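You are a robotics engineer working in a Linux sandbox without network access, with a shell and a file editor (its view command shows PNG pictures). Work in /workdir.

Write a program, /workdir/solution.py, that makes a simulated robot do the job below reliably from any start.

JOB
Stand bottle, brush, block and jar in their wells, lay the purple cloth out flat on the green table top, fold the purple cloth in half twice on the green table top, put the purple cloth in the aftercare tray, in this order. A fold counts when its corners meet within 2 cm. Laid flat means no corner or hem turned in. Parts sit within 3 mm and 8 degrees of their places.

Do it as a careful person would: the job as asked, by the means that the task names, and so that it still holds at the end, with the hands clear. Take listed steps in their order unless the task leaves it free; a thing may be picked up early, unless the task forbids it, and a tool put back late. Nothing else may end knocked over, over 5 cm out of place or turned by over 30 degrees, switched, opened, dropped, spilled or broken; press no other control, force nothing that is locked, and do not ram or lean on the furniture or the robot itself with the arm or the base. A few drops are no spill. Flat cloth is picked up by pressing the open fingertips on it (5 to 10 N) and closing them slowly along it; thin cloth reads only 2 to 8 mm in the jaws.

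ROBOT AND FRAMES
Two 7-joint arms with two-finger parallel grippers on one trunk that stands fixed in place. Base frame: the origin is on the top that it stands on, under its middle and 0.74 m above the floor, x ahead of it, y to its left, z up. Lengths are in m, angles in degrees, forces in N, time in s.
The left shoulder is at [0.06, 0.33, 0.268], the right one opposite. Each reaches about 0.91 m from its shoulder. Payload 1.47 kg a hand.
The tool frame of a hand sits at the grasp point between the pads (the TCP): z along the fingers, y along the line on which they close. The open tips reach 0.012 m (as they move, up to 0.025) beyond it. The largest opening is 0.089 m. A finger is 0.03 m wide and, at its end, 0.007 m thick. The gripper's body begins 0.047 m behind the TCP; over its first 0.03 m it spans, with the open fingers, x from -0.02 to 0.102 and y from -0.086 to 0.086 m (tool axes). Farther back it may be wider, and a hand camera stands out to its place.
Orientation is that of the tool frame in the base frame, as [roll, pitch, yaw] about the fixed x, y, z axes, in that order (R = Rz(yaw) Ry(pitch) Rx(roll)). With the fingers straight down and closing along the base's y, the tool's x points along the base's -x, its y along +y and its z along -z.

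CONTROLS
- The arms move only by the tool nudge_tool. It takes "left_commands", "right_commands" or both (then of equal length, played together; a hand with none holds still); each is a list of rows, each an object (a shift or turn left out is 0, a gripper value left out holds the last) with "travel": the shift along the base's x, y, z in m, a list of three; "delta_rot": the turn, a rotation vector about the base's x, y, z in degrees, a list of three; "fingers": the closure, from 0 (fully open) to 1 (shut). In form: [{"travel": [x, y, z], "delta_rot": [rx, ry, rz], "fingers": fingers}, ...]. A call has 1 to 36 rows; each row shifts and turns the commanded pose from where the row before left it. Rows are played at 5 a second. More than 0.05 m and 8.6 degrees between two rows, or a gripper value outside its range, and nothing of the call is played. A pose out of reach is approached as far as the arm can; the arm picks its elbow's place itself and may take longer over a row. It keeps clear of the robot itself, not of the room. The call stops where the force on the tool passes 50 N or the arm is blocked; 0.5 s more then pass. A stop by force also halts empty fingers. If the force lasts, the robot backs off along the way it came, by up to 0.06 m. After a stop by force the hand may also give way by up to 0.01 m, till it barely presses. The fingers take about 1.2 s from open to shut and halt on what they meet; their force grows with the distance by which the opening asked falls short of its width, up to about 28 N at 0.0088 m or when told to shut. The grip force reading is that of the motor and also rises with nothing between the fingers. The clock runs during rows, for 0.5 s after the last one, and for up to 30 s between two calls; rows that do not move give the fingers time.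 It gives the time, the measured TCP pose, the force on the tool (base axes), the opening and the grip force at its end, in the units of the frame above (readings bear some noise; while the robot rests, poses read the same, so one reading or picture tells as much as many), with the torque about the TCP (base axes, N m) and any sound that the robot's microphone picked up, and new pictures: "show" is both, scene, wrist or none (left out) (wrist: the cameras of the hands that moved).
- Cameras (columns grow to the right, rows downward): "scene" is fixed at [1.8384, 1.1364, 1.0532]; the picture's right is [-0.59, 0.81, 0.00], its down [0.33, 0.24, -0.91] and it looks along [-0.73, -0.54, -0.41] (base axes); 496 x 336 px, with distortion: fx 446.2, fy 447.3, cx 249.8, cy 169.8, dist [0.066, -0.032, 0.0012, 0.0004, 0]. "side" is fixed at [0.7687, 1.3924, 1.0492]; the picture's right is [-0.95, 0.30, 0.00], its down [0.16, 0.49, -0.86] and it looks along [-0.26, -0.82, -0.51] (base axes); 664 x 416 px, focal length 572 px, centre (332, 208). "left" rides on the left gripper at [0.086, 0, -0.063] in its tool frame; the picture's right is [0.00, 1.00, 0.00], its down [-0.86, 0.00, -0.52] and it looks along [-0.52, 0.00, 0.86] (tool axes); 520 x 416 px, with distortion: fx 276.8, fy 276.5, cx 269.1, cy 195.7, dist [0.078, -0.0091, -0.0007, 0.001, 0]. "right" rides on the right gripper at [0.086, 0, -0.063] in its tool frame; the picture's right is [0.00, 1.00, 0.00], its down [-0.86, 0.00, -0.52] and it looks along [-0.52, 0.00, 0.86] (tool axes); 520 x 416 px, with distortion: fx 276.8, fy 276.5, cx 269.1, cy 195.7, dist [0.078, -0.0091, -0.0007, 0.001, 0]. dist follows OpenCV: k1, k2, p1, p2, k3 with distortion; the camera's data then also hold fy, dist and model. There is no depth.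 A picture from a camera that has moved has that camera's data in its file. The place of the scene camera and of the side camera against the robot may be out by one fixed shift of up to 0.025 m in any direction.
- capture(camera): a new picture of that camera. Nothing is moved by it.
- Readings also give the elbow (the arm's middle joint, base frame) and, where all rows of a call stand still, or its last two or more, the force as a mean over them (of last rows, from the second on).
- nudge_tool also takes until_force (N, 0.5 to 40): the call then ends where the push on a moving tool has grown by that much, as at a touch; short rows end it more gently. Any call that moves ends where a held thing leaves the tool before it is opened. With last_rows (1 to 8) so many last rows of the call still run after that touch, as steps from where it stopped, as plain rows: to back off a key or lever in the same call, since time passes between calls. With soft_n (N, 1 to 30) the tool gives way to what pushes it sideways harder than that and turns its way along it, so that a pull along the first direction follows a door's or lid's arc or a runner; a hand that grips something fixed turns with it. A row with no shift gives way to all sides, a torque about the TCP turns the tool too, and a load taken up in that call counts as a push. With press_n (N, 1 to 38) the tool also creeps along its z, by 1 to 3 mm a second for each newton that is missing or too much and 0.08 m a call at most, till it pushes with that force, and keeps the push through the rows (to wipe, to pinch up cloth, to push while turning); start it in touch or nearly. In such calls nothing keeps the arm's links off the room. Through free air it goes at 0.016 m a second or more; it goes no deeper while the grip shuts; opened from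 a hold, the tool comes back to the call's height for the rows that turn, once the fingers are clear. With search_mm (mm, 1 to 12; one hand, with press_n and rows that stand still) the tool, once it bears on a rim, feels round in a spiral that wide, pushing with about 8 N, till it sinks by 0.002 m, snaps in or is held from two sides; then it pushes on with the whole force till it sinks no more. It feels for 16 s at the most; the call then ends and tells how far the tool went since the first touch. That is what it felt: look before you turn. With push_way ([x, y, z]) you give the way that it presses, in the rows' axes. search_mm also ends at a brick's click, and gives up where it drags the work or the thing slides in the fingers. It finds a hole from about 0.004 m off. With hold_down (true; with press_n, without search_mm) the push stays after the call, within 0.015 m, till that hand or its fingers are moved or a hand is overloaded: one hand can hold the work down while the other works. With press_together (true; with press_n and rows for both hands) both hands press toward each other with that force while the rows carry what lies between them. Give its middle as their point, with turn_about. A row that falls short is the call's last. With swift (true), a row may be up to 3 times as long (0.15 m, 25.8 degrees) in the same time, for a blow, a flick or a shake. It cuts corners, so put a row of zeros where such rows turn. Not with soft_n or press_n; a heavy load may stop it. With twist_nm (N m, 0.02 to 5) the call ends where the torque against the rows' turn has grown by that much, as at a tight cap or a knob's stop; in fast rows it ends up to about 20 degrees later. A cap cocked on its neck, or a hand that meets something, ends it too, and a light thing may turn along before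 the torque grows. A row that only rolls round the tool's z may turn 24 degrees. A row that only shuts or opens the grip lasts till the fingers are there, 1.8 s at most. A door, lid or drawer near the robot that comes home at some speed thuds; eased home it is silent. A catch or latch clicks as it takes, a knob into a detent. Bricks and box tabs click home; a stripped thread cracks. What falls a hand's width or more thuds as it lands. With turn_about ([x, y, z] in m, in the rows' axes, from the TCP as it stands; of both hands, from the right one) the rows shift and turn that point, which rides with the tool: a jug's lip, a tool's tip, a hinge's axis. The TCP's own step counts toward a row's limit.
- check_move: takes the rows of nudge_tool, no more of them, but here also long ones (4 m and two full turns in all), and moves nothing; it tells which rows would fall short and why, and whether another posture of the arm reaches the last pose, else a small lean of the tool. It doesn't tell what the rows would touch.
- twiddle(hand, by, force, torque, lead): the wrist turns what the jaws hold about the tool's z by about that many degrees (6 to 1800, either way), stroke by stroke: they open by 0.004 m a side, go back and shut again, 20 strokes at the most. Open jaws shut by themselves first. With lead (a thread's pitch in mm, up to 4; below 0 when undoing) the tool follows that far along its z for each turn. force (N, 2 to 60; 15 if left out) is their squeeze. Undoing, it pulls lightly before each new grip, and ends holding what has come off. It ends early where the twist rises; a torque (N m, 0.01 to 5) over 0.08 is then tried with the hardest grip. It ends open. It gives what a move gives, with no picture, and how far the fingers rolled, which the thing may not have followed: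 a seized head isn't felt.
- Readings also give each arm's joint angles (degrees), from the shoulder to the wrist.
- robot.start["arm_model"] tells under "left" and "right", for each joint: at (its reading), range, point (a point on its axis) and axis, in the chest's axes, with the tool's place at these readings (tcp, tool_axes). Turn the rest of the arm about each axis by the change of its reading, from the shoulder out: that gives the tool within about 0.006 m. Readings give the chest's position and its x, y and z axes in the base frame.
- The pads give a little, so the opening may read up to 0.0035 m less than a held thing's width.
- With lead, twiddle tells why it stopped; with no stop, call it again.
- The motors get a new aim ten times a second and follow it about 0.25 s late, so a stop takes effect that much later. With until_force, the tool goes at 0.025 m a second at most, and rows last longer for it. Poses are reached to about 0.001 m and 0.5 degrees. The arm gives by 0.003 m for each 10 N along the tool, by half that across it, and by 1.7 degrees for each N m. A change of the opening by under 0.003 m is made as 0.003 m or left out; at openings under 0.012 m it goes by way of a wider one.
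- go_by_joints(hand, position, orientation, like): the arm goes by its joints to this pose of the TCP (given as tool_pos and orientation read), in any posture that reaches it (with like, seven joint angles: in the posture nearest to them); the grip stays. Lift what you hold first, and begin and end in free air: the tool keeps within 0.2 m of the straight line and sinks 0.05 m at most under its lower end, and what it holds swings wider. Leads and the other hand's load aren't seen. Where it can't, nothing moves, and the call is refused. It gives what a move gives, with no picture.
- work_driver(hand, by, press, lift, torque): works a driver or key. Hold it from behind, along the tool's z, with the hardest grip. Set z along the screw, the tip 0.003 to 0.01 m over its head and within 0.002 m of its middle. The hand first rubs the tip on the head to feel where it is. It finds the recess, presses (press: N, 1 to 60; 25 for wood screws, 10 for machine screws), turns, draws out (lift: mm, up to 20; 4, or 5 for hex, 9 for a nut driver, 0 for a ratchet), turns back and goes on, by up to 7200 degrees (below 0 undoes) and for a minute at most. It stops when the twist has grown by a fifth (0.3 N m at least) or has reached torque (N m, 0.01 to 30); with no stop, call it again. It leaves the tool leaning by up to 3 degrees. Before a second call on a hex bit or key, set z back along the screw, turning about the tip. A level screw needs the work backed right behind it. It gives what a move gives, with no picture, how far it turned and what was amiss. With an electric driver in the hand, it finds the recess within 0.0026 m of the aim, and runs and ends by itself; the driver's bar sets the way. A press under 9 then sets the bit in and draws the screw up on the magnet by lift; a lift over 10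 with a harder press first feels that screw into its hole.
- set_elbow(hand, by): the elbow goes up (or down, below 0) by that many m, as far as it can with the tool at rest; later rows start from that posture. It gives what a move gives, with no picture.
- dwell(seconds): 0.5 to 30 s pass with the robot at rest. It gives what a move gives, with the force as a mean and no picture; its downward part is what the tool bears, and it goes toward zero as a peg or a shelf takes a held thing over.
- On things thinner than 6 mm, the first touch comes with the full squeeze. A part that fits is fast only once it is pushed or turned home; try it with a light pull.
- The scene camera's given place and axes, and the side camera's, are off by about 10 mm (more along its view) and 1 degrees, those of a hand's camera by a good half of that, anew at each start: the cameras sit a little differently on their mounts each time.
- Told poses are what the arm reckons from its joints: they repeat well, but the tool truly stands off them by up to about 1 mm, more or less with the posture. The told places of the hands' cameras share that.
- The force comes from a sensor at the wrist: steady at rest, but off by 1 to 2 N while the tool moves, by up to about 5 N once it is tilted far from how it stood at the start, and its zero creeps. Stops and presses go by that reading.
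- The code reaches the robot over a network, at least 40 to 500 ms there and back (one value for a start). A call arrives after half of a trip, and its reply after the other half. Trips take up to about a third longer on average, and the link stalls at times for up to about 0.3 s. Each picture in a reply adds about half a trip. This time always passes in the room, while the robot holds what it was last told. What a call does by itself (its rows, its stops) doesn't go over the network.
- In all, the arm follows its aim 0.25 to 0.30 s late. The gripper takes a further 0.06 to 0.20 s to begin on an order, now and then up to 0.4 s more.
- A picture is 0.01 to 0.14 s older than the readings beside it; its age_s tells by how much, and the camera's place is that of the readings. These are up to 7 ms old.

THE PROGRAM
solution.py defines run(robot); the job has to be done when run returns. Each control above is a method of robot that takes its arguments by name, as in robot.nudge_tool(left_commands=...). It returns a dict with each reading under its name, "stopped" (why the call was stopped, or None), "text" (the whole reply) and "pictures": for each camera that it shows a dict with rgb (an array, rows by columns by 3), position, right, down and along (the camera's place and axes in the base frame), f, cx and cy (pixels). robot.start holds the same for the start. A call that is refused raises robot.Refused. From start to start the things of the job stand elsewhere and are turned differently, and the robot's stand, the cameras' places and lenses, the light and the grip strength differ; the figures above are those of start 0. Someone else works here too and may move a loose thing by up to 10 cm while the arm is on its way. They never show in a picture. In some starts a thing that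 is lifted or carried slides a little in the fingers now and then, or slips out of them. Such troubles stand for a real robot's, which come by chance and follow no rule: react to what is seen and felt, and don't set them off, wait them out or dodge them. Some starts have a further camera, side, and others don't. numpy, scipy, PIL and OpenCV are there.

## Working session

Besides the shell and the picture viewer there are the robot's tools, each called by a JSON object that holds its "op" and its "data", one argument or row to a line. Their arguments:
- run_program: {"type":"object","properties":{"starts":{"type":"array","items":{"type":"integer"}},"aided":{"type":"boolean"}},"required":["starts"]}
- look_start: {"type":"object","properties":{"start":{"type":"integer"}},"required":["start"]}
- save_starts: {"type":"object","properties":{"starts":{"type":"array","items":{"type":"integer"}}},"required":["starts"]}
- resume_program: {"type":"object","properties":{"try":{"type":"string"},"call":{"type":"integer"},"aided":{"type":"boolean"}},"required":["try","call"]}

Start 0 reads:
time_s: 0.0
left_tool_pos: [0.3899, 0.0306, 0.3019]
left_orientation: [-179.8, 0.0, 180.0]
left_force: [0.0, 0.0, 0.0]
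left_moment: [0.0, 0.0, 0.0]
left_grip_width: 0.0888
left_grip_force: 0.1
left_joint angles: [37.5, -6.7, 4.5, 112.1, 0.7, 74.4, -138.3]
left_elbow: [0.072, 0.3159, 0.5649]
right_tool_pos: [0.4051, -0.4221, 0.3079]
right_orientation: [-180.0, 0.0, 180.0]
right_force: [0.0, 0.0, 0.0]
right_moment: [0.0, 0.0, 0.0]
right_grip_width: 0.0888
right_grip_force: 0.0
right_joint angles: [-60.9, -30.9, 36.0, 126.3, 17.9, 80.0, 147.9]
right_elbow: [0.0308, -0.2152, 0.5409]
chest position: [-0.0, 0.0, 0.268]
chest axes: [[1.0, 0.0, 0.0], [0.0, 1.0, 0.0], [0.0, 0.0, 1.0]]
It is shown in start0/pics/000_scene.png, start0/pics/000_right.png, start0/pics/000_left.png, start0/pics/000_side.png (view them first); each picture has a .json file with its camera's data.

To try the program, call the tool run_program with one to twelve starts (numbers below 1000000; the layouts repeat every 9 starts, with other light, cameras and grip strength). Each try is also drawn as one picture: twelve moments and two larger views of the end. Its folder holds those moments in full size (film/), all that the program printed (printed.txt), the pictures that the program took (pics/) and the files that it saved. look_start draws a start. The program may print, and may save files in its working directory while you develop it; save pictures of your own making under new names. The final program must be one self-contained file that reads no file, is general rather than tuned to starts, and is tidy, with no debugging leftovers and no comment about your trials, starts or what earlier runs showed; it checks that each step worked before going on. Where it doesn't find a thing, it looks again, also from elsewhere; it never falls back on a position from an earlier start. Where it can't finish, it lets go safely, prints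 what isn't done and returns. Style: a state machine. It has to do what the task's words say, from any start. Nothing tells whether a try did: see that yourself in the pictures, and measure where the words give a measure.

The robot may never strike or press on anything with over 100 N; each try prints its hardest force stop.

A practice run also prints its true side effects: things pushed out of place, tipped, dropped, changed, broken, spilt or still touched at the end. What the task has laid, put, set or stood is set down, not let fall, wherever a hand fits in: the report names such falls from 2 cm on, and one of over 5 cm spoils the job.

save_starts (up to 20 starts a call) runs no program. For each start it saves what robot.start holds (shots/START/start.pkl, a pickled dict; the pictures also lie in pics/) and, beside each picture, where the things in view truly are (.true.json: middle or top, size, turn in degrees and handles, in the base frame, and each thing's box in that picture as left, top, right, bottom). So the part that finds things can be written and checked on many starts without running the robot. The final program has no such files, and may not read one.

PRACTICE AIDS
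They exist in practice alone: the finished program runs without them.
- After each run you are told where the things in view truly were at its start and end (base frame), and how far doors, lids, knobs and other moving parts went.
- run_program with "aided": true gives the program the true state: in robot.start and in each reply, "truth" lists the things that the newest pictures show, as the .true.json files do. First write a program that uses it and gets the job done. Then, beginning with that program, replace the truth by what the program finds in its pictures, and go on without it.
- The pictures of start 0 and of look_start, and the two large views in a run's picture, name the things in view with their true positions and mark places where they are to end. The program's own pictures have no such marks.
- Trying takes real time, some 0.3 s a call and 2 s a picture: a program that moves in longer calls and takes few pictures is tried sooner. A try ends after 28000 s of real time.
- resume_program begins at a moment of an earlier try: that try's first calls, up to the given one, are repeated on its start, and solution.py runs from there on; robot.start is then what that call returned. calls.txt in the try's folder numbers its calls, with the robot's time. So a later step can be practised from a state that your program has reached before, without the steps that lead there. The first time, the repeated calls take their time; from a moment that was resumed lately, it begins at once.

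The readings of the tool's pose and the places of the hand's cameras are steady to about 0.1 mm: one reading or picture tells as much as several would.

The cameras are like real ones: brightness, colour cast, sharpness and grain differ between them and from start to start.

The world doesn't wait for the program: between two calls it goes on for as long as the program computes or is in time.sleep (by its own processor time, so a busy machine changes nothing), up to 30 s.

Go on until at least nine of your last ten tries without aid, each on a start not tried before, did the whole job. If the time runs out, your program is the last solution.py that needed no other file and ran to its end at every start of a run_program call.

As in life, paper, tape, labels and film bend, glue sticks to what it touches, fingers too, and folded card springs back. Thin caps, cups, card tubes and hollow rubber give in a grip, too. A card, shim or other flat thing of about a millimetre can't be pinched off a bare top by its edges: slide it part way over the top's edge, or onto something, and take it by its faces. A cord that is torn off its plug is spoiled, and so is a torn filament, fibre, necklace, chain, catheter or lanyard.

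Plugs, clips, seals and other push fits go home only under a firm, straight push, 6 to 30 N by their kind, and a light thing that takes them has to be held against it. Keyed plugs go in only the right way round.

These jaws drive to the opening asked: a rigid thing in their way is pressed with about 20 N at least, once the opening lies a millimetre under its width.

```bash
cd /workdir; ls -laR . | head -50; cat start0/pics/*.json; nproc; free -g; python3 -V; pip list 2>/dev/null
```

```text
.:
total 16
drwxr-xr-x  4 agent agent 4096 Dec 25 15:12 .
drwxr-xr-x 22 root  root  4096 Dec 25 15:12 ..
drwxr-xr-x  2 agent agent 4096 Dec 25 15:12 pics
drwxr-xr-x  3 agent agent 4096 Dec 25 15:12 start0

./pics:
total 8
drwxr-xr-x 2 agent agent 4096 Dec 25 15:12 .
drwxr-xr-x 4 agent agent 4096 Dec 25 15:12 ..

./start0:
total 12
drwxr-xr-x 3 agent agent 4096 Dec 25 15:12 .
drwxr-xr-x 4 agent agent 4096 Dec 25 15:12 ..
drwxr-xr-x 2 agent agent 4096 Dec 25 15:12 pics

./start0/pics:
total 1288
drwxr-xr-x 2 agent agent   4096 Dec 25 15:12 .
drwxr-xr-x 3 agent agent   4096 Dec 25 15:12 ..
-rw-r--r-- 1 agent agent    270 Jan  1  1970 000_left.json
-rw-r--r-- 1 agent agent 294750 Jan  1  1970 000_left.png
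-rw-r--r-- 1 agent agent    273 Jan  1  1970 000_right.json
-rw-r--r-- 1 agent agent 280755 Jan  1  1970 000_right.png
-rw-r--r-- 1 agent agent    273 Jan  1  1970 000_scene.json
-rw-r--r-- 1 agent agent 269584 Jan  1  1970 000_scene.png
-rw-r--r-- 1 agent agent    198 Jan  1  1970 000_side.json
-rw-r--r-- 1 agent agent 443283 Jan  1  1970 000_side.png
{"position": [0.304, 0.0316, 0.3654], "right": [-0.0013, 1.0, -0.0009], "down": [0.8553, 0.0016, 0.5181], "along": [0.5181, -0.0, -0.8553], "f": 276.8, "cx": 269.1, "cy": 195.7, "fy": 276.5, "dist": [0.078, -0.0091, -0.0007, 0.001, 0], "model": "radial", "age_s": 0.052}{"position": [0.3196, -0.4217, 0.3715], "right": [-0.0009, 1.0, 0.0011], "down": [0.8553, 0.0003, 0.5182], "along": [0.5182, 0.0015, -0.8553], "f": 276.8, "cx": 269.1, "cy": 195.7, "fy": 276.5, "dist": [0.078, -0.0091, -0.0007, 0.001, 0], "model": "radial", "age_s": 0.047}{"position": [1.8384, 1.1364, 1.0532], "right": [-0.5921, 0.8059, 0.0], "down": [0.3327, 0.2444, -0.9108], "along": [-0.734, -0.5392, -0.4129], "f": 446.2, "cx": 249.8, "cy": 169.8, "fy": 447.3, "dist": [0.066, -0.032, 0.0012, 0.0004, 0], "model": "radial", "age_s": 0.042}{"position": [0.7687, 1.3924, 1.0492], "right": [-0.9529, 0.3033, 0.0], "down": [0.1554, 0.4883, -0.8587], "along": [-0.2605, -0.8183, -0.5125], "f": 571.5, "cx": 332.0, "cy": 208.0, "age_s": 0.038}2
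               total        used        free      shared  buff/cache   available
Mem:               3           0           3           0           0           3
Swap:              0           0           0
Python 3.13.15
```

View /workdir/start0/pics/000_scene.png

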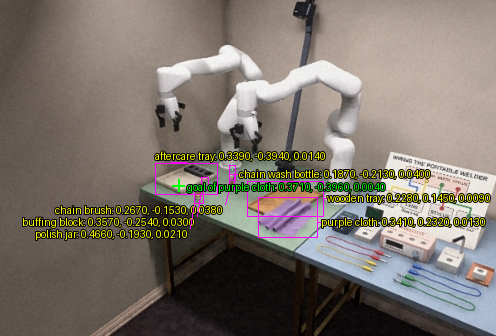

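View /workdir/start0/pics/000_right.png

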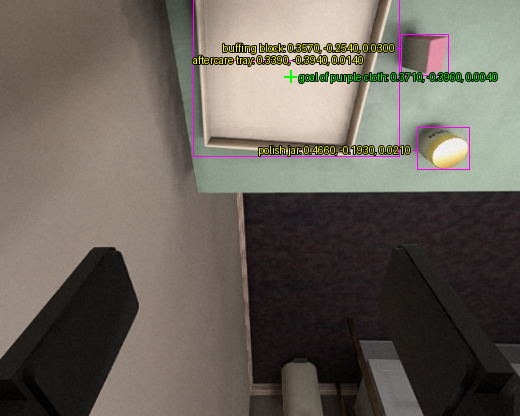

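View /workdir/start0/pics/000_left.png

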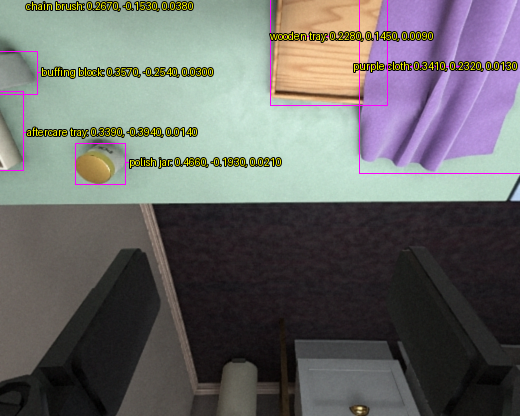

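View /workdir/start0/pics/000_side.png

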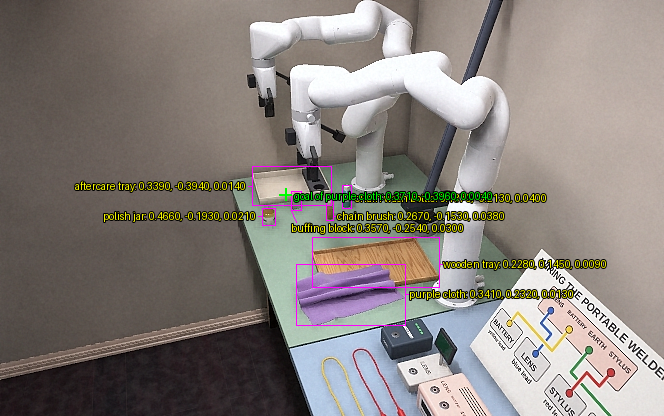

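{"op": "save_starts", "data": {
  "starts": [0,1,2,3,4,5,6,7,8,9,10,11,12,13,14,15,16,17]
}}

```text
shots/0: start.pkl, pics/000_scene.true.json, pics/000_right.true.json, pics/000_left.true.json, pics/000_side.true.json
shots/1: start.pkl, pics/000_scene.true.json, pics/000_right.true.json, pics/000_left.true.json, pics/000_side.true.json
shots/2: start.pkl, pics/000_scene.true.json, pics/000_right.true.json, pics/000_left.true.json, pics/000_side.true.json
shots/3: start.pkl, pics/000_scene.true.json, pics/000_right.true.json, pics/000_left.true.json, pics/000_side.true.json
shots/4: start.pkl, pics/000_scene.true.json, pics/000_right.true.json, pics/000_left.true.json, pics/000_side.true.json
shots/5: start.pkl, pics/000_scene.true.json, pics/000_right.true.json, pics/000_left.true.json, pics/000_side.true.json
shots/6: start.pkl, pics/000_scene.true.json, pics/000_right.true.json, pics/000_left.true.json, pics/000_side.true.json
shots/7: start.pkl, pics/000_scene.true.json, pics/000_right.true.json, pics/000_left.true.json, pics/000_side.true.json
shots/8: start.pkl, pics/000_scene.true.json, pics/000_right.true.json, pics/000_left.true.json, pics/000_side.true.json
shots/9: start.pkl, pics/000_scene.true.json, pics/000_right.true.json, pics/000_left.true.json, pics/000_side.true.json
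shots/10: start.pkl, pics/000_scene.true.json, pics/000_right.true.json, pics/000_left.true.json, pics/000_side.true.json
shots/11: start.pkl, pics/000_scene.true.json, pics/000_right.true.json, pics/000_left.true.json, pics/000_side.true.json
shots/12: start.pkl, pics/000_scene.true.json, pics/000_right.true.json, pics/000_left.true.json, pics/000_side.true.json
shots/13: start.pkl, pics/000_scene.true.json, pics/000_right.true.json, pics/000_left.true.json, pics/000_side.true.json
shots/14: start.pkl, pics/000_scene.true.json, pics/000_right.true.json, pics/000_left.true.json, pics/000_side.true.json
shots/15: start.pkl, pics/000_scene.true.json, pics/000_right.true.json, pics/000_left.true.json, pics/000_side.true.json
shots/16: start.pkl, pics/000_scene.true.json, pics/000_right.true.json, pics/000_left.true.json, pics/000_side.true.json
shots/17: start.pkl, pics/000_scene.true.json, pics/000_right.true.json, pics/000_left.true.json, pics/000_side.true.json
```

```bash
cd /workdir; ls shots/*/pics | head -60; for f in shots/0/pics/*.true.json; do echo $f; cat $f; echo; done; python3 -c "
import pickle
d=pickle.load(open('shots/0/start.pkl','rb'))
for k,v in d.items():
    if k!='pictures': print(k,v)
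print(d['pictures'].keys())
import cv2,scipy,numpy;print(cv2.__version__,scipy.__version__,numpy.__version__)
"
```

```text
shots/0/pics:
000_left.json
000_left.png
000_left.true.json
000_right.json
000_right.png
000_right.true.json
000_scene.json
000_scene.png
000_scene.true.json
000_side.json
000_side.png
000_side.true.json

shots/1/pics:
000_left.json
000_left.png
000_left.true.json
000_right.json
000_right.png
000_right.true.json
000_scene.json
000_scene.png
000_scene.true.json
000_side.json
000_side.png
000_side.true.json

shots/10/pics:
000_left.json
000_left.png
000_left.true.json
000_right.json
000_right.png
000_right.true.json
000_scene.json
000_scene.png
000_scene.true.json
000_side.json
000_side.png
000_side.true.json

shots/11/pics:
000_left.json
000_left.png
000_left.true.json
000_right.json
000_right.png
000_right.true.json
000_scene.json
000_scene.png
000_scene.true.json
000_side.json
000_side.png
000_side.true.json

shots/12/pics:
000_left.json
000_left.png
000_left.true.json
shots/0/pics/000_left.true.json
{"time_s": 0.0, "things": [{"name": "aftercare tray", "centre": [0.339, -0.394, 0.014], "size": [0.192, 0.256, 0.028], "yaw": 86.0, "tilt": 0, "foot_top_z": [0.0, 0.028], "box": [-15, 91, 23, 170]}, {"name": "chain wash bottle", "centre": [0.187, -0.213, 0.04], "size": [0.03, 0.03, 0.079], "yaw": 103.0, "tilt": 0, "foot_top_z": [0.0, 0.079]}, {"name": "chain brush", "centre": [0.267, -0.153, 0.038], "size": [0.022, 0.022, 0.076], "yaw": 98.0, "tilt": 0, "foot_top_z": [0.0, 0.076], "box": [26, -35, 93, -19]}, {"name": "buffing block", "centre": [0.357, -0.254, 0.03], "size": [0.016, 0.03, 0.06], "yaw": 100.0, "tilt": 0, "foot_top_z": [0.0, 0.06], "box": [-17, 51, 37, 94]}, {"name": "polish jar", "centre": [0.466, -0.193, 0.021], "size": [0.041, 0.041,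 0.042], "yaw": 91.0, "tilt": 0, "foot_top_z": [0.0, 0.042], "box": [75, 143, 125, 184]}, {"name": "purple cloth", "centre": [0.341, 0.232, 0.013], "corners": [[0.467, 0.156, 0.015], [0.467, 0.328, 0.003], [0.196, 0.3, 0.001], [0.206, 0.143, 0.007]], "top_z": 0.038, "own_corners": [[0.457, 0.168, 0.001], [0.467, 0.328, 0.003], [0.196, 0.3, 0.001], [0.206, 0.143, 0.007]], "lies_open": 0.62, "box": [359, -39, 562, 173]}, {"name": "green table top", "top": [0.185, -0.072, 0.0], "size": [0.895, 0.71], "yaw": -90.0}, {"name": "aftercare tray", "top": [0.371, -0.396, 0.004], "size": [0.182, 0.182], "yaw": -94.0}, {"name": "wooden tray", "centre": [0.228, 0.145, 0.009], "size": [0.2, 0.33, 0.018], "yaw": 85.0, "tilt": 0, "foot_top_z": [0.0, 0.018], "box": [270, -29, 387, 105]}]}
shots/0/pics/000_right.true.json
{"time_s": 0.0, "things": [{"name": "aftercare tray", "centre": [0.339, -0.394, 0.014], "size": [0.192, 0.256, 0.028], "yaw": 86.0, "tilt": 0, "foot_top_z": [0.0, 0.028], "box": [193, -30, 399, 156]}, {"name": "chain wash bottle", "centre": [0.187, -0.213, 0.04], "size": [0.03, 0.03, 0.079], "yaw": 103.0, "tilt": 0, "foot_top_z": [0.0, 0.079]}, {"name": "chain brush", "centre": [0.267, -0.153, 0.038], "size": [0.022, 0.022, 0.076], "yaw": 98.0, "tilt": 0, "foot_top_z": [0.0, 0.076]}, {"name": "buffing block", "centre": [0.357, -0.254, 0.03], "size": [0.016, 0.03, 0.06], "yaw": 100.0, "tilt": 0, "foot_top_z": [0.0, 0.06], "box": [401, 34, 448, 75]}, {"name": "polish jar", "centre": [0.466, -0.193, 0.021], "size": [0.041, 0.041, 0.042], "yaw": 91.0, "tilt": 0, "foot_top_z": [0.0, 0.042], "box": [417, 127, 469, 169]}, {"name": "purple cloth", "centre": [0.341, 0.232, 0.013], "corners": [[0.467, 0.156, 0.015], [0.467, 0.328, 0.003], [0.196, 0.3, 0.001], [0.206, 0.143, 0.007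]], "top_z": 0.038, "own_corners": [[0.457, 0.168, 0.001], [0.467, 0.328, 0.003], [0.196, 0.3, 0.001], [0.206, 0.143, 0.007]], "lies_open": 0.62}, {"name": "green table top", "top": [0.185, -0.072, 0.0], "size": [0.895, 0.71], "yaw": -90.0}, {"name": "aftercare tray", "top": [0.371, -0.396, 0.004], "size": [0.182, 0.182], "yaw": -94.0}, {"name": "wooden tray", "centre": [0.228, 0.145, 0.009], "size": [0.2, 0.33, 0.018], "yaw": 85.0, "tilt": 0, "foot_top_z": [0.0, 0.018]}]}
shots/0/pics/000_scene.true.json
{"time_s": 0.0, "things": [{"name": "aftercare tray", "centre": [0.339, -0.394, 0.014], "size": [0.192, 0.256, 0.028], "yaw": 86.0, "tilt": 0, "foot_top_z": [0.0, 0.028], "box": [155, 163, 217, 194]}, {"name": "chain wash bottle", "centre": [0.187, -0.213, 0.04], "size": [0.03, 0.03, 0.079], "yaw": 103.0, "tilt": 0, "foot_top_z": [0.0, 0.079], "box": [229, 165, 235, 180]}, {"name": "chain brush", "centre": [0.267, -0.153, 0.038], "size": [0.022, 0.022, 0.076], "yaw": 98.0, "tilt": 0, "foot_top_z": [0.0, 0.076], "box": [229, 174, 234, 189]}, {"name": "buffing block", "centre": [0.357, -0.254, 0.03], "size": [0.016, 0.03, 0.06], "yaw": 100.0, "tilt": 0, "foot_top_z": [0.0, 0.06], "box": [201, 177, 208, 190]}, {"name": "polish jar", "centre": [0.466, -0.193, 0.021], "size": [0.041, 0.041, 0.042], "yaw": 91.0, "tilt": 0, "foot_top_z": [0.0, 0.042], "box": [194, 191, 203, 203]}, {"name": "purple cloth", "centre": [0.341, 0.232, 0.013], "corners": [[0.467, 0.156, 0.015], [0.467, 0.328, 0.003], [0.196, 0.3, 0.001], [0.206, 0.143, 0.007]], "top_z": 0.038, "own_corners": [[0.457, 0.168, 0.001], [0.467, 0.328, 0.003], [0.196, 0.3, 0.001], [0.206, 0.143, 0.007]], "lies_open": 0.62, "box": [258, 197, 317, 237]}, {"name": "green table top", "top": [0.185, -0.072, 0.0], "size": [0.895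, 0.71], "yaw": -90.0}, {"name": "aftercare tray", "top": [0.371, -0.396, 0.004], "size": [0.182, 0.182], "yaw": -94.0}, {"name": "wooden tray", "centre": [0.228, 0.145, 0.009], "size": [0.2, 0.33, 0.018], "yaw": 85.0, "tilt": 0, "foot_top_z": [0.0, 0.018], "box": [247, 181, 323, 216]}]}
shots/0/pics/000_side.true.json
{"time_s": 0.0, "things": [{"name": "aftercare tray", "centre": [0.339, -0.394, 0.014], "size": [0.192, 0.256, 0.028], "yaw": 86.0, "tilt": 0, "foot_top_z": [0.0, 0.028], "box": [252, 166, 331, 205]}, {"name": "chain wash bottle", "centre": [0.187, -0.213, 0.04], "size": [0.03, 0.03, 0.079], "yaw": 103.0, "tilt": 0, "foot_top_z": [0.0, 0.079], "box": [342, 185, 351, 208]}, {"name": "chain brush", "centre": [0.267, -0.153, 0.038], "size": [0.022, 0.022, 0.076], "yaw": 98.0, "tilt": 0, "foot_top_z": [0.0, 0.076], "box": [326, 198, 333, 220]}, {"name": "buffing block", "centre": [0.357, -0.254, 0.03], "size": [0.016, 0.03, 0.06], "yaw": 100.0, "tilt": 0, "foot_top_z": [0.0, 0.06], "box": [291, 191, 301, 210]}, {"name": "polish jar", "centre": [0.466, -0.193, 0.021], "size": [0.041, 0.041, 0.042], "yaw": 91.0, "tilt": 0, "foot_top_z": [0.0, 0.042], "box": [262, 208, 275, 225]}, {"name": "purple cloth", "centre": [0.341, 0.232, 0.013], "corners": [[0.467, 0.156, 0.015], [0.467, 0.328, 0.003], [0.196, 0.3, 0.001], [0.206, 0.143, 0.007]], "top_z": 0.038, "own_corners": [[0.457, 0.168, 0.001], [0.467, 0.328, 0.003], [0.196, 0.3, 0.001], [0.206, 0.143, 0.007]], "lies_open": 0.62, "box": [296, 264, 405, 325]}, {"name": "green table top", "top": [0.185, -0.072, 0.0], "size": [0.895, 0.71], "yaw": -90.0}, {"name": "aftercare tray", "top": [0.371, -0.396, 0.004], "size": [0.182, 0.182], "yaw": -94.0}, {"name": "wooden tray", "centre": [0.228, 0.145, 0.009], "size": [0.2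, 0.33, 0.018], "yaw": 85.0, "tilt": 0, "foot_top_z": [0.0, 0.018], "box": [312, 237, 439, 287]}]}
stopped None
text time_s: 0.0
left_tool_pos: [0.3899, 0.0306, 0.3019]
left_orientation: [-179.8, 0.0, 180.0]
left_force: [0.0, 0.0, 0.0]
left_moment: [0.0, 0.0, 0.0]
left_grip_width: 0.0888
left_grip_force: 0.1
left_joint angles: [37.5, -6.7, 4.5, 112.1, 0.7, 74.4, -138.3]
left_elbow: [0.072, 0.3159, 0.5649]
right_tool_pos: [0.4051, -0.4221, 0.3079]
right_orientation: [-180.0, 0.0, 180.0]
right_force: [0.0, 0.0, 0.0]
right_moment: [0.0, 0.0, 0.0]
right_grip_width: 0.0888
right_grip_force: 0.0
right_joint angles: [-60.9, -30.9, 36.0, 126.3, 17.9, 80.0, 147.9]
right_elbow: [0.0308, -0.2152, 0.5409]
chest position: [-0.0, 0.0, 0.268]
chest axes: [[1.0, 0.0, 0.0], [0.0, 1.0, 0.0], [0.0, 0.0, 1.0]]
time_s 0.0
left_tool_pos [0.3899, 0.0306, 0.3019]
left_orientation [-179.8, 0.0, 180.0]
left_force [0.0, 0.0, 0.0]
left_moment [0.0, 0.0, 0.0]
left_grip_width 0.0888
left_grip_force 0.1
left_joint angles [37.5, -6.7, 4.5, 112.1, 0.7, 74.4, -138.3]
left_elbow [0.072, 0.3159, 0.5649]
right_tool_pos [0.4051, -0.4221, 0.3079]
right_orientation [-180.0, 0.0, 180.0]
right_force [0.0, 0.0, 0.0]
right_moment [0.0, 0.0, 0.0]
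right_grip_width 0.0888
right_grip_force 0.0
right_joint angles [-60.9, -30.9, 36.0, 126.3, 17.9, 80.0, 147.9]
right_elbow [0.0308, -0.2152, 0.5409]
chest position [-0.0, 0.0, 0.268]
chest axes [[1.0, 0.0, 0.0], [0.0, 1.0, 0.0], [0.0, 0.0, 1.0]]
arm_model {'left': {'at': [37.45, -6.7, 4.46, 112.13, 0.66, 74.43, -138.26], 'range': [[-175.0, 175.0], [-116.0, 118.0], [-175.0, 175.0], [-3.0, 181.0], [-175.0, 175.0], [-95.0, 178.0], [-175.0, 175.0]], 'point': [[0.06, 0.33, 0.0], [0.06, 0.33, 0.0], [0.0329, 0.3508, 0.291], [0.0717, 0.3159, 0.2971], [0.3329, 0.0819, 0.2806], [0.3329, 0.0819, 0.2806], [0.3897, 0.0311, 0.1837]], 'axis': [[0.0, 0.0, -1.0], [0.6081, 0.7939, 0.0], [0.0926, -0.0709, -0.9932], [0.6675, 0.7445, 0.0091], [-0.7193, 0.6416, 0.2665], [0.6653, 0.7466, -0.002], [-0.0002, 0.0028, 1.0]], 'slides': [False, False, False, False, False, False, False], 'tcp': [0.3897, 0.0306, 0.0339], 'tool_axes': [[-1.0, -0.0007, -0.0002], [-0.0007, 1.0, -0.0028], [0.0002, -0.0028, -1.0]]}, 'right': {'at': [-60.89, -30.92, 36.03, 126.3, 17.86, 80.01, 147.88], 'range': [[-175.0, 175.0], [-116.0, 118.0], [-175.0, 175.0], [-3.0, 181.0], [-175.0, 175.0], [-95.0, 178.0], [-175.0, 175.0]], 'point': [[0.06, -0.33, 0.0], [0.06, -0.33, 0.0], [-0.0132, -0.1985, 0.2514], [0.0315, -0.2153, 0.2732], [0.3406, -0.3813, 0.2866], [0.3406, -0.3813, 0.2866], [0.405, -0.4217, 0.1897]], 'axis': [[0.0, 0.0, 1.0], [0.8737, 0.4864, 0.0], [-0.2499, 0.4489, 0.8579], [0.4611, 0.8343, -0.3022], [0.8342, -0.5237, -0.173], [0.5317, 0.847, -0.0002], [0.0004, -0.0005, -1.0]], 'slides': [False, False, False, False, False, False, False], 'tcp': [0.4051, -0.4218, 0.0399], 'tool_axes': [[-1.0, 0.0, -0.0004], [0.0, 1.0, -0.0005], [0.0004, -0.0005, -1.0]]}}
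dict_keys(['scene', 'right', 'left', 'side'])
4.12.0 1.16.1 2.3.5
```

```bash
cd /workdir; mkdir -p tmp; cat > summ.py <<'E'
import pickle,json,glob,sys
import numpy as np,cv2
for s in range(18):
    d=pickle.load(open(f'shots/{s}/start.pkl','rb'))
    t=json.load(open(f'shots/{s}/pics/000_scene.true.json'))
    print('==',s,list(d['pictures']),d['left_tool_pos'],d['left_orientation'],d['right_tool_pos'],d['right_orientation'],d['chest position'])
    for th in t['things']:
        th.pop('box',None);th.pop('foot_top_z',None);th.pop('tilt',None);th.pop('corners',None)
        print('   ',*[v for v in th.values()])
ims=[]
for cam in ['scene','left','right','side']:
    ims=[]
    for s in range(9):
        im=cv2.imread(f'shots/{s}/pics/000_{cam}.png')
        if im is None: im=np.zeros((416,664,3),np.uint8)
        ims.append(cv2.resize(im,(ims[0].shape[1],ims[0].shape[0])) if ims else im)
    cv2.imwrite(f'tmp/m_{cam}.png',np.vstack([np.hstack(ims[i*3:i*3+3]) for i in range(3)]))
E
python3 summ.py
```

```text
== 0 ['scene', 'right', 'left', 'side'] [0.3899, 0.0306, 0.3019] [-179.8, 0.0, 180.0] [0.4051, -0.4221, 0.3079] [-180.0, 0.0, 180.0] [-0.0, 0.0, 0.268]
    aftercare tray [0.339, -0.394, 0.014] [0.192, 0.256, 0.028] 86.0
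    chain wash bottle [0.187, -0.213, 0.04] [0.03, 0.03, 0.079] 103.0
    chain brush [0.267, -0.153, 0.038] [0.022, 0.022, 0.076] 98.0
    buffing block [0.357, -0.254, 0.03] [0.016, 0.03, 0.06] 100.0
    polish jar [0.466, -0.193, 0.021] [0.041, 0.041, 0.042] 91.0
    purple cloth [0.341, 0.232, 0.013] 0.038 [[0.457, 0.168, 0.001], [0.467, 0.328, 0.003], [0.196, 0.3, 0.001], [0.206, 0.143, 0.007]] 0.62
    green table top [0.185, -0.072, 0.0] [0.895, 0.71] -90.0
    aftercare tray [0.371, -0.396, 0.004] [0.182, 0.182] -94.0
    wooden tray [0.228, 0.145, 0.009] [0.2, 0.33, 0.018] 85.0
== 1 ['scene', 'right', 'left', 'side'] [0.4627, 0.0185, 0.3087] [-180.0, 0.1, -180.0] [0.4208, -0.4572, 0.2806] [180.0, 0.0, 180.0] [0.0, 0.0001, 0.2678]
    aftercare tray [0.288, -0.376, 0.014] [0.192, 0.256, 0.028] 89.0
    chain wash bottle [0.164, -0.109, 0.04] [0.03, 0.03, 0.079] 126.0
    chain brush [0.238, -0.128, 0.038] [0.022, 0.022, 0.076] 94.0
    buffing block [0.415, -0.167, 0.03] [0.016, 0.03, 0.06] 61.0
    polish jar [0.486, -0.286, 0.021] [0.041, 0.041, 0.042] 66.0
    purple cloth [0.341, 0.232, 0.012] 0.037 [[0.458, 0.135, 0.026], [0.464, 0.327, 0.003], [0.195, 0.302, 0.001], [0.205, 0.142, 0.007]] 0.63
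    green table top [0.185, -0.072, 0.0] [0.895, 0.71] -90.0
    aftercare tray [0.32, -0.376, 0.004] [0.182, 0.182] -91.0
    wooden tray [0.299, 0.153, 0.009] [0.2, 0.33, 0.018] 81.0
== 2 ['scene', 'right', 'left', 'side'] [0.5339, 0.0959, 0.259] [-180.0, 0.0, 179.9] [0.4357, -0.4416, 0.2694] [-180.0, 0.0, -180.0] [-0.0, -0.0002, 0.2683]
    aftercare tray [0.357, -0.382, 0.014] [0.192, 0.256, 0.028] 88.0
    chain wash bottle [0.359, -0.16, 0.04] [0.03, 0.03, 0.079] 76.0
    chain brush [0.26, -0.176, 0.038] [0.022, 0.022, 0.076] 77.0
    buffing block [0.353, -0.112, 0.03] [0.016, 0.03, 0.06] 113.0
    polish jar [0.442, -0.112, 0.021] [0.041, 0.041, 0.042] 86.0
    purple cloth [0.341, 0.232, 0.013] 0.039 [[0.453, 0.169, 0.001], [0.467, 0.329, 0.003], [0.196, 0.301, 0.001], [0.205, 0.143, 0.007]] 0.61
    green table top [0.185, -0.073, 0.0] [0.895, 0.71] -90.0
    aftercare tray [0.389, -0.383, 0.004] [0.182, 0.182] -92.0
    wooden tray [0.245, 0.144, 0.009] [0.2, 0.33, 0.018] 82.0
== 3 ['scene', 'right', 'left', 'side'] [0.4602, 0.0473, 0.2198] [-180.0, 0.0, -180.0] [0.3745, -0.272, 0.3473] [180.0, 0.0, 179.9] [-0.0, -0.0001, 0.268]
    aftercare tray [0.369, -0.384, 0.014] [0.192, 0.256, 0.028] 89.0
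    chain wash bottle [0.346, -0.156, 0.04] [0.03, 0.03, 0.079] 124.0
    chain brush [0.2, -0.131, 0.038] [0.022, 0.022, 0.076] 78.0
    buffing block [0.333, -0.235, 0.03] [0.016, 0.03, 0.06] 71.0
    polish jar [0.481, -0.157, 0.021] [0.041, 0.041, 0.042] 67.0
    purple cloth [0.341, 0.231, 0.015] 0.045 [[0.459, 0.182, 0.006], [0.465, 0.319, 0.023], [0.198, 0.301, 0.006], [0.205, 0.143, 0.007]] 0.6
    green table top [0.185, -0.073, 0.0] [0.895, 0.71] -90.0
    aftercare tray [0.401, -0.384, 0.004] [0.182, 0.182] -91.0
    wooden tray [0.303, 0.222, 0.009] [0.2, 0.33, 0.018] 91.0
== 4 ['scene', 'right', 'left', 'side'] [0.4607, 0.0437, 0.2481] [180.0, 0.0, 179.9] [0.3533, -0.39, 0.2513] [-180.0, 0.1, 179.9] [-0.0002, -0.0001, 0.2679]
    aftercare tray [0.339, -0.39, 0.014] [0.192, 0.256, 0.028] 84.0
    chain wash bottle [0.207, -0.148, 0.04] [0.03, 0.03, 0.079] 53.0
    chain brush [0.245, -0.201, 0.038] [0.022, 0.022, 0.076] 113.0
    buffing block [0.321, -0.172, 0.03] [0.016, 0.03, 0.06] 81.0
    polish jar [0.432, -0.148, 0.021] [0.041, 0.041, 0.042] 116.0
    purple cloth [0.341, 0.232, 0.013] 0.039 [[0.452, 0.19, 0.009], [0.468, 0.327, 0.003], [0.196, 0.3, 0.001], [0.204, 0.144, 0.007]] 0.61
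    green table top [0.185, -0.072, 0.0] [0.895, 0.71] -90.0
    aftercare tray [0.371, -0.393, 0.004] [0.182, 0.182] -96.0
    wooden tray [0.271, 0.138, 0.009] [0.2, 0.33, 0.018] 94.0
== 5 ['scene', 'right', 'left', 'side'] [0.39, 0.0342, 0.3184] [180.0, 0.0, -180.0] [0.4231, -0.3522, 0.2522] [-180.0, 0.0, 180.0] [0.0, 0.0001, 0.268]
    aftercare tray [0.379, -0.384, 0.014] [0.192, 0.256, 0.028] 90.0
    chain wash bottle [0.257, -0.12, 0.04] [0.03, 0.03, 0.079] 106.0
    chain brush [0.313, -0.132, 0.038] [0.022, 0.022, 0.076] 110.0
    buffing block [0.405, -0.221, 0.03] [0.016, 0.03, 0.06] 89.0
    polish jar [0.464, -0.135, 0.021] [0.041, 0.041, 0.042] 109.0
    purple cloth [0.341, 0.23, 0.014] 0.036 [[0.463, 0.172, 0.006], [0.462, 0.318, 0.006], [0.196, 0.299, 0.008], [0.204, 0.143, 0.007]] 0.6
    green table top [0.185, -0.072, 0.0] [0.895, 0.71] -90.0
    aftercare tray [0.411, -0.384, 0.004] [0.182, 0.182] -90.0
    wooden tray [0.338, 0.216, 0.009] [0.2, 0.33, 0.018] 93.0
== 6 ['scene', 'right', 'left', 'side'] [0.4626, 0.0099, 0.3402] [179.9, 0.0, 180.0] [0.3678, -0.281, 0.3224] [-180.0, 0.1, -180.0] [0.0001, 0.0001, 0.268]
    aftercare tray [0.378, -0.396, 0.014] [0.192, 0.256, 0.028] 88.0
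    chain wash bottle [0.306, -0.148, 0.04] [0.03, 0.03, 0.079] 52.0
    chain brush [0.245, -0.127, 0.038] [0.022, 0.022, 0.076] 65.0
    buffing block [0.349, -0.235, 0.03] [0.016, 0.03, 0.06] 117.0
    polish jar [0.416, -0.135, 0.021] [0.041, 0.041, 0.042] 98.0
    purple cloth [0.341, 0.235, 0.011] 0.038 [[0.455, 0.157, 0.001], [0.467, 0.328, 0.003], [0.196, 0.299, 0.001], [0.208, 0.145, 0.006]] 0.61
    green table top [0.185, -0.072, 0.0] [0.895, 0.71] -90.0
    aftercare tray [0.41, -0.398, 0.004] [0.182, 0.182] -92.0
    wooden tray [0.277, 0.115, 0.009] [0.2, 0.33, 0.018] 70.0
== 7 ['scene', 'right', 'left', 'side'] [0.5035, 0.0243, 0.2832] [-180.0, 0.0, 180.0] [0.3907, -0.4101, 0.2432] [180.0, 0.0, -179.9] [0.0002, -0.0001, 0.268]
    aftercare tray [0.372, -0.402, 0.014] [0.192, 0.256, 0.028] 93.0
    chain wash bottle [0.273, -0.257, 0.04] [0.03, 0.03, 0.079] 66.0
    chain brush [0.23, -0.166, 0.038] [0.022, 0.022, 0.076] 57.0
    buffing block [0.356, -0.131, 0.03] [0.016, 0.03, 0.06] 54.0
    polish jar [0.493, -0.118, 0.021] [0.041, 0.041, 0.042] 116.0
    purple cloth [0.341, 0.233, 0.011] 0.037 [[0.443, 0.186, 0.003], [0.467, 0.327, 0.003], [0.196, 0.299, 0.001], [0.204, 0.145, 0.007]] 0.61
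    green table top [0.185, -0.073, 0.0] [0.895, 0.71] -90.0
    aftercare tray [0.404, -0.4, 0.004] [0.182, 0.182] -87.0
    wooden tray [0.262, 0.129, 0.009] [0.2, 0.33, 0.018] 84.0
== 8 ['scene', 'right', 'left', 'side'] [0.3905, -0.0328, 0.3226] [-179.9, 0.1, 179.9] [0.4541, -0.4576, 0.3444] [180.0, 0.1, 180.0] [0.0001, -0.0, 0.268]
    aftercare tray [0.301, -0.399, 0.014] [0.192, 0.256, 0.028] 85.0
    chain wash bottle [0.176, -0.23, 0.04] [0.03, 0.03, 0.079] 62.0
    chain brush [0.257, -0.221, 0.038] [0.022, 0.022, 0.076] 96.0
    buffing block [0.328, -0.251, 0.03] [0.016, 0.03, 0.06] 90.0
    polish jar [0.472, -0.19, 0.021] [0.041, 0.041, 0.042] 129.0
    purple cloth [0.341, 0.238, 0.01] 0.031 [[0.447, 0.18, 0.001], [0.468, 0.328, 0.003], [0.196, 0.3, 0.001], [0.207, 0.143, 0.007]] 0.61
    green table top [0.185, -0.073, 0.0] [0.895, 0.71] -90.0
    aftercare tray [0.333, -0.401, 0.004] [0.182, 0.182] -95.0
    wooden tray [0.272, 0.119, 0.009] [0.2, 0.33, 0.018] 103.0
== 9 ['scene', 'right', 'left', 'side'] [0.4625, 0.014, 0.296] [-180.0, 0.0, 180.0] [0.3573, -0.2944, 0.3464] [-180.0, 0.0, 180.0] [0.0, -0.0001, 0.268]
    aftercare tray [0.339, -0.394, 0.014] [0.192, 0.256, 0.028] 86.0
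    chain wash bottle [0.187, -0.213, 0.04] [0.03, 0.03, 0.079] 103.0
    chain brush [0.267, -0.153, 0.038] [0.022, 0.022, 0.076] 98.0
    buffing block [0.357, -0.254, 0.03] [0.016, 0.03, 0.06] 100.0
    polish jar [0.466, -0.193, 0.021] [0.041, 0.041, 0.042] 91.0
    purple cloth [0.341, 0.232, 0.013] 0.038 [[0.457, 0.168, 0.001], [0.467, 0.328, 0.003], [0.196, 0.3, 0.001], [0.206, 0.143, 0.007]] 0.62
    green table top [0.185, -0.072, 0.0] [0.895, 0.71] -90.0
    aftercare tray [0.371, -0.396, 0.004] [0.182, 0.182] -94.0
    wooden tray [0.228, 0.145, 0.009] [0.2, 0.33, 0.018] 85.0
== 10 ['scene', 'right', 'left', 'side'] [0.4621, 0.0243, 0.3029] [-180.0, 0.0, 180.0] [0.4238, -0.3776, 0.2585] [-180.0, 0.0, -180.0] [-0.0001, -0.0001, 0.268]
    aftercare tray [0.288, -0.376, 0.014] [0.192, 0.256, 0.028] 89.0
    chain wash bottle [0.164, -0.109, 0.04] [0.03, 0.03, 0.079] 126.0
    chain brush [0.238, -0.128, 0.038] [0.022, 0.022, 0.076] 94.0
    buffing block [0.415, -0.167, 0.03] [0.016, 0.03, 0.06] 61.0
    polish jar [0.486, -0.286, 0.021] [0.041, 0.041, 0.042] 66.0
    purple cloth [0.341, 0.232, 0.012] 0.037 [[0.458, 0.135, 0.026], [0.464, 0.327, 0.003], [0.195, 0.302, 0.001], [0.205, 0.142, 0.007]] 0.63
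    green table top [0.185, -0.072, 0.0] [0.895, 0.71] -90.0
    aftercare tray [0.32, -0.376, 0.004] [0.182, 0.182] -91.0
    wooden tray [0.299, 0.153, 0.009] [0.2, 0.33, 0.018] 81.0
== 11 ['scene', 'right', 'left', 'side'] [0.511, 0.0427, 0.3382] [-180.0, 0.0, 180.0] [0.4593, -0.4465, 0.2407] [-180.0, 0.0, -180.0] [-0.0, 0.0, 0.268]
    aftercare tray [0.357, -0.382, 0.014] [0.192, 0.256, 0.028] 88.0
    chain wash bottle [0.359, -0.16, 0.04] [0.03, 0.03, 0.079] 76.0
    chain brush [0.26, -0.176, 0.038] [0.022, 0.022, 0.076] 77.0
    buffing block [0.353, -0.112, 0.03] [0.016, 0.03, 0.06] 113.0
    polish jar [0.442, -0.112, 0.021] [0.041, 0.041, 0.042] 86.0
    purple cloth [0.341, 0.232, 0.013] 0.039 [[0.453, 0.169, 0.001], [0.467, 0.329, 0.003], [0.196, 0.301, 0.001], [0.205, 0.143, 0.007]] 0.61
    green table top [0.185, -0.073, 0.0] [0.895, 0.71] -90.0
    aftercare tray [0.389, -0.383, 0.004] [0.182, 0.182] -92.0
    wooden tray [0.245, 0.144, 0.009] [0.2, 0.33, 0.018] 82.0
== 12 ['scene', 'right', 'left', 'side'] [0.3887, 0.0469, 0.3382] [-180.0, -0.1, -180.0] [0.453, -0.4532, 0.2733] [180.0, 0.0, -180.0] [0.0, 0.0001, 0.2681]
    aftercare tray [0.369, -0.384, 0.014] [0.192, 0.256, 0.028] 89.0
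    chain wash bottle [0.346, -0.156, 0.04] [0.03, 0.03, 0.079] 124.0
    chain brush [0.2, -0.131, 0.038] [0.022, 0.022, 0.076] 78.0
    buffing block [0.333, -0.235, 0.03] [0.016, 0.03, 0.06] 71.0
    polish jar [0.481, -0.157, 0.021] [0.041, 0.041, 0.042] 67.0
    purple cloth [0.341, 0.231, 0.015] 0.045 [[0.459, 0.182, 0.006], [0.465, 0.319, 0.023], [0.198, 0.301, 0.006], [0.205, 0.143, 0.007]] 0.6
    green table top [0.185, -0.073, 0.0] [0.895, 0.71] -90.0
    aftercare tray [0.401, -0.384, 0.004] [0.182, 0.182] -91.0
    wooden tray [0.303, 0.222, 0.009] [0.2, 0.33, 0.018] 91.0
== 13 ['scene', 'right', 'left', 'side'] [0.5647, 0.0376, 0.2775] [180.0, 0.0, 179.9] [0.4344, -0.4011, 0.253] [-180.0, 0.1, 179.9] [-0.0, -0.0, 0.2682]
    aftercare tray [0.339, -0.39, 0.014] [0.192, 0.256, 0.028] 84.0
    chain wash bottle [0.207, -0.148, 0.04] [0.03, 0.03, 0.079] 53.0
    chain brush [0.245, -0.201, 0.038] [0.022, 0.022, 0.076] 113.0
    buffing block [0.321, -0.172, 0.03] [0.016, 0.03, 0.06] 81.0
    polish jar [0.432, -0.148, 0.021] [0.041, 0.041, 0.042] 116.0
    purple cloth [0.341, 0.232, 0.013] 0.039 [[0.452, 0.19, 0.009], [0.468, 0.327, 0.003], [0.196, 0.3, 0.001], [0.204, 0.144, 0.007]] 0.61
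    green table top [0.185, -0.072, 0.0] [0.895, 0.71] -90.0
    aftercare tray [0.371, -0.393, 0.004] [0.182, 0.182] -96.0
    wooden tray [0.271, 0.138, 0.009] [0.2, 0.33, 0.018] 94.0
== 14 ['scene', 'right', 'left', 'side'] [0.387, 0.0611, 0.3136] [180.0, 0.0, 180.0] [0.3948, -0.3934, 0.3209] [-180.0, 0.0, -180.0] [-0.0002, -0.0002, 0.268]
    aftercare tray [0.379, -0.384, 0.014] [0.192, 0.256, 0.028] 90.0
    chain wash bottle [0.257, -0.12, 0.04] [0.03, 0.03, 0.079] 106.0
    chain brush [0.313, -0.132, 0.038] [0.022, 0.022, 0.076] 110.0
    buffing block [0.405, -0.221, 0.03] [0.016, 0.03, 0.06] 89.0
    polish jar [0.464, -0.135, 0.021] [0.041, 0.041, 0.042] 109.0
    purple cloth [0.341, 0.23, 0.014] 0.036 [[0.463, 0.172, 0.006], [0.462, 0.318, 0.006], [0.196, 0.299, 0.008], [0.204, 0.143, 0.007]] 0.6
    green table top [0.185, -0.072, 0.0] [0.895, 0.71] -90.0
    aftercare tray [0.411, -0.384, 0.004] [0.182, 0.182] -90.0
    wooden tray [0.338, 0.216, 0.009] [0.2, 0.33, 0.018] 93.0
== 15 ['scene', 'right', 'left', 'side'] [0.5078, 0.004, 0.302] [180.0, 0.0, -180.0] [0.3651, -0.2839, 0.3208] [180.0, -0.1, 180.0] [0.0001, -0.0001, 0.2681]
    aftercare tray [0.378, -0.396, 0.014] [0.192, 0.256, 0.028] 88.0
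    chain wash bottle [0.306, -0.148, 0.04] [0.03, 0.03, 0.079] 52.0
    chain brush [0.245, -0.127, 0.038] [0.022, 0.022, 0.076] 65.0
    buffing block [0.349, -0.235, 0.03] [0.016, 0.03, 0.06] 117.0
    polish jar [0.416, -0.135, 0.021] [0.041, 0.041, 0.042] 98.0
    purple cloth [0.341, 0.235, 0.011] 0.038 [[0.455, 0.157, 0.001], [0.467, 0.328, 0.003], [0.196, 0.299, 0.001], [0.208, 0.145, 0.006]] 0.61
    green table top [0.185, -0.072, 0.0] [0.895, 0.71] -90.0
    aftercare tray [0.41, -0.398, 0.004] [0.182, 0.182] -92.0
    wooden tray [0.277, 0.115, 0.009] [0.2, 0.33, 0.018] 70.0
== 16 ['scene', 'right', 'left', 'side'] [0.4628, 0.0019, 0.2592] [180.0, -0.1, -179.9] [0.4071, -0.3529, 0.3392] [180.0, 0.0, -180.0] [0.0002, -0.0, 0.2678]
    aftercare tray [0.372, -0.402, 0.014] [0.192, 0.256, 0.028] 93.0
    chain wash bottle [0.273, -0.257, 0.04] [0.03, 0.03, 0.079] 66.0
    chain brush [0.23, -0.166, 0.038] [0.022, 0.022, 0.076] 57.0
    buffing block [0.356, -0.131, 0.03] [0.016, 0.03, 0.06] 54.0
    polish jar [0.493, -0.118, 0.021] [0.041, 0.041, 0.042] 116.0
    purple cloth [0.341, 0.233, 0.011] 0.037 [[0.443, 0.186, 0.003], [0.467, 0.328, 0.003], [0.196, 0.299, 0.001], [0.204, 0.145, 0.007]] 0.61
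    green table top [0.185, -0.072, 0.0] [0.895, 0.71] -90.0
    aftercare tray [0.404, -0.4, 0.004] [0.182, 0.182] -87.0
    wooden tray [0.262, 0.129, 0.009] [0.2, 0.33, 0.018] 84.0
== 17 ['scene', 'right', 'left', 'side'] [0.4621, -0.02, 0.3169] [-180.0, 0.0, 179.9] [0.352, -0.4022, 0.3493] [179.9, 0.0, 179.8] [-0.0001, -0.0001, 0.2681]
    aftercare tray [0.301, -0.399, 0.014] [0.192, 0.256, 0.028] 85.0
    chain wash bottle [0.176, -0.23, 0.04] [0.03, 0.03, 0.079] 62.0
    chain brush [0.257, -0.221, 0.038] [0.022, 0.022, 0.076] 96.0
    buffing block [0.328, -0.251, 0.03] [0.016, 0.03, 0.06] 90.0
    polish jar [0.472, -0.19, 0.021] [0.041, 0.041, 0.042] 129.0
    purple cloth [0.341, 0.238, 0.01] 0.031 [[0.447, 0.18, 0.001], [0.468, 0.328, 0.003], [0.196, 0.3, 0.001], [0.207, 0.143, 0.007]] 0.61
    green table top [0.185, -0.073, 0.0] [0.895, 0.71] -90.0
    aftercare tray [0.333, -0.401, 0.004] [0.182, 0.182] -95.0
    wooden tray [0.272, 0.119, 0.009] [0.2, 0.33, 0.018] 103.0
```

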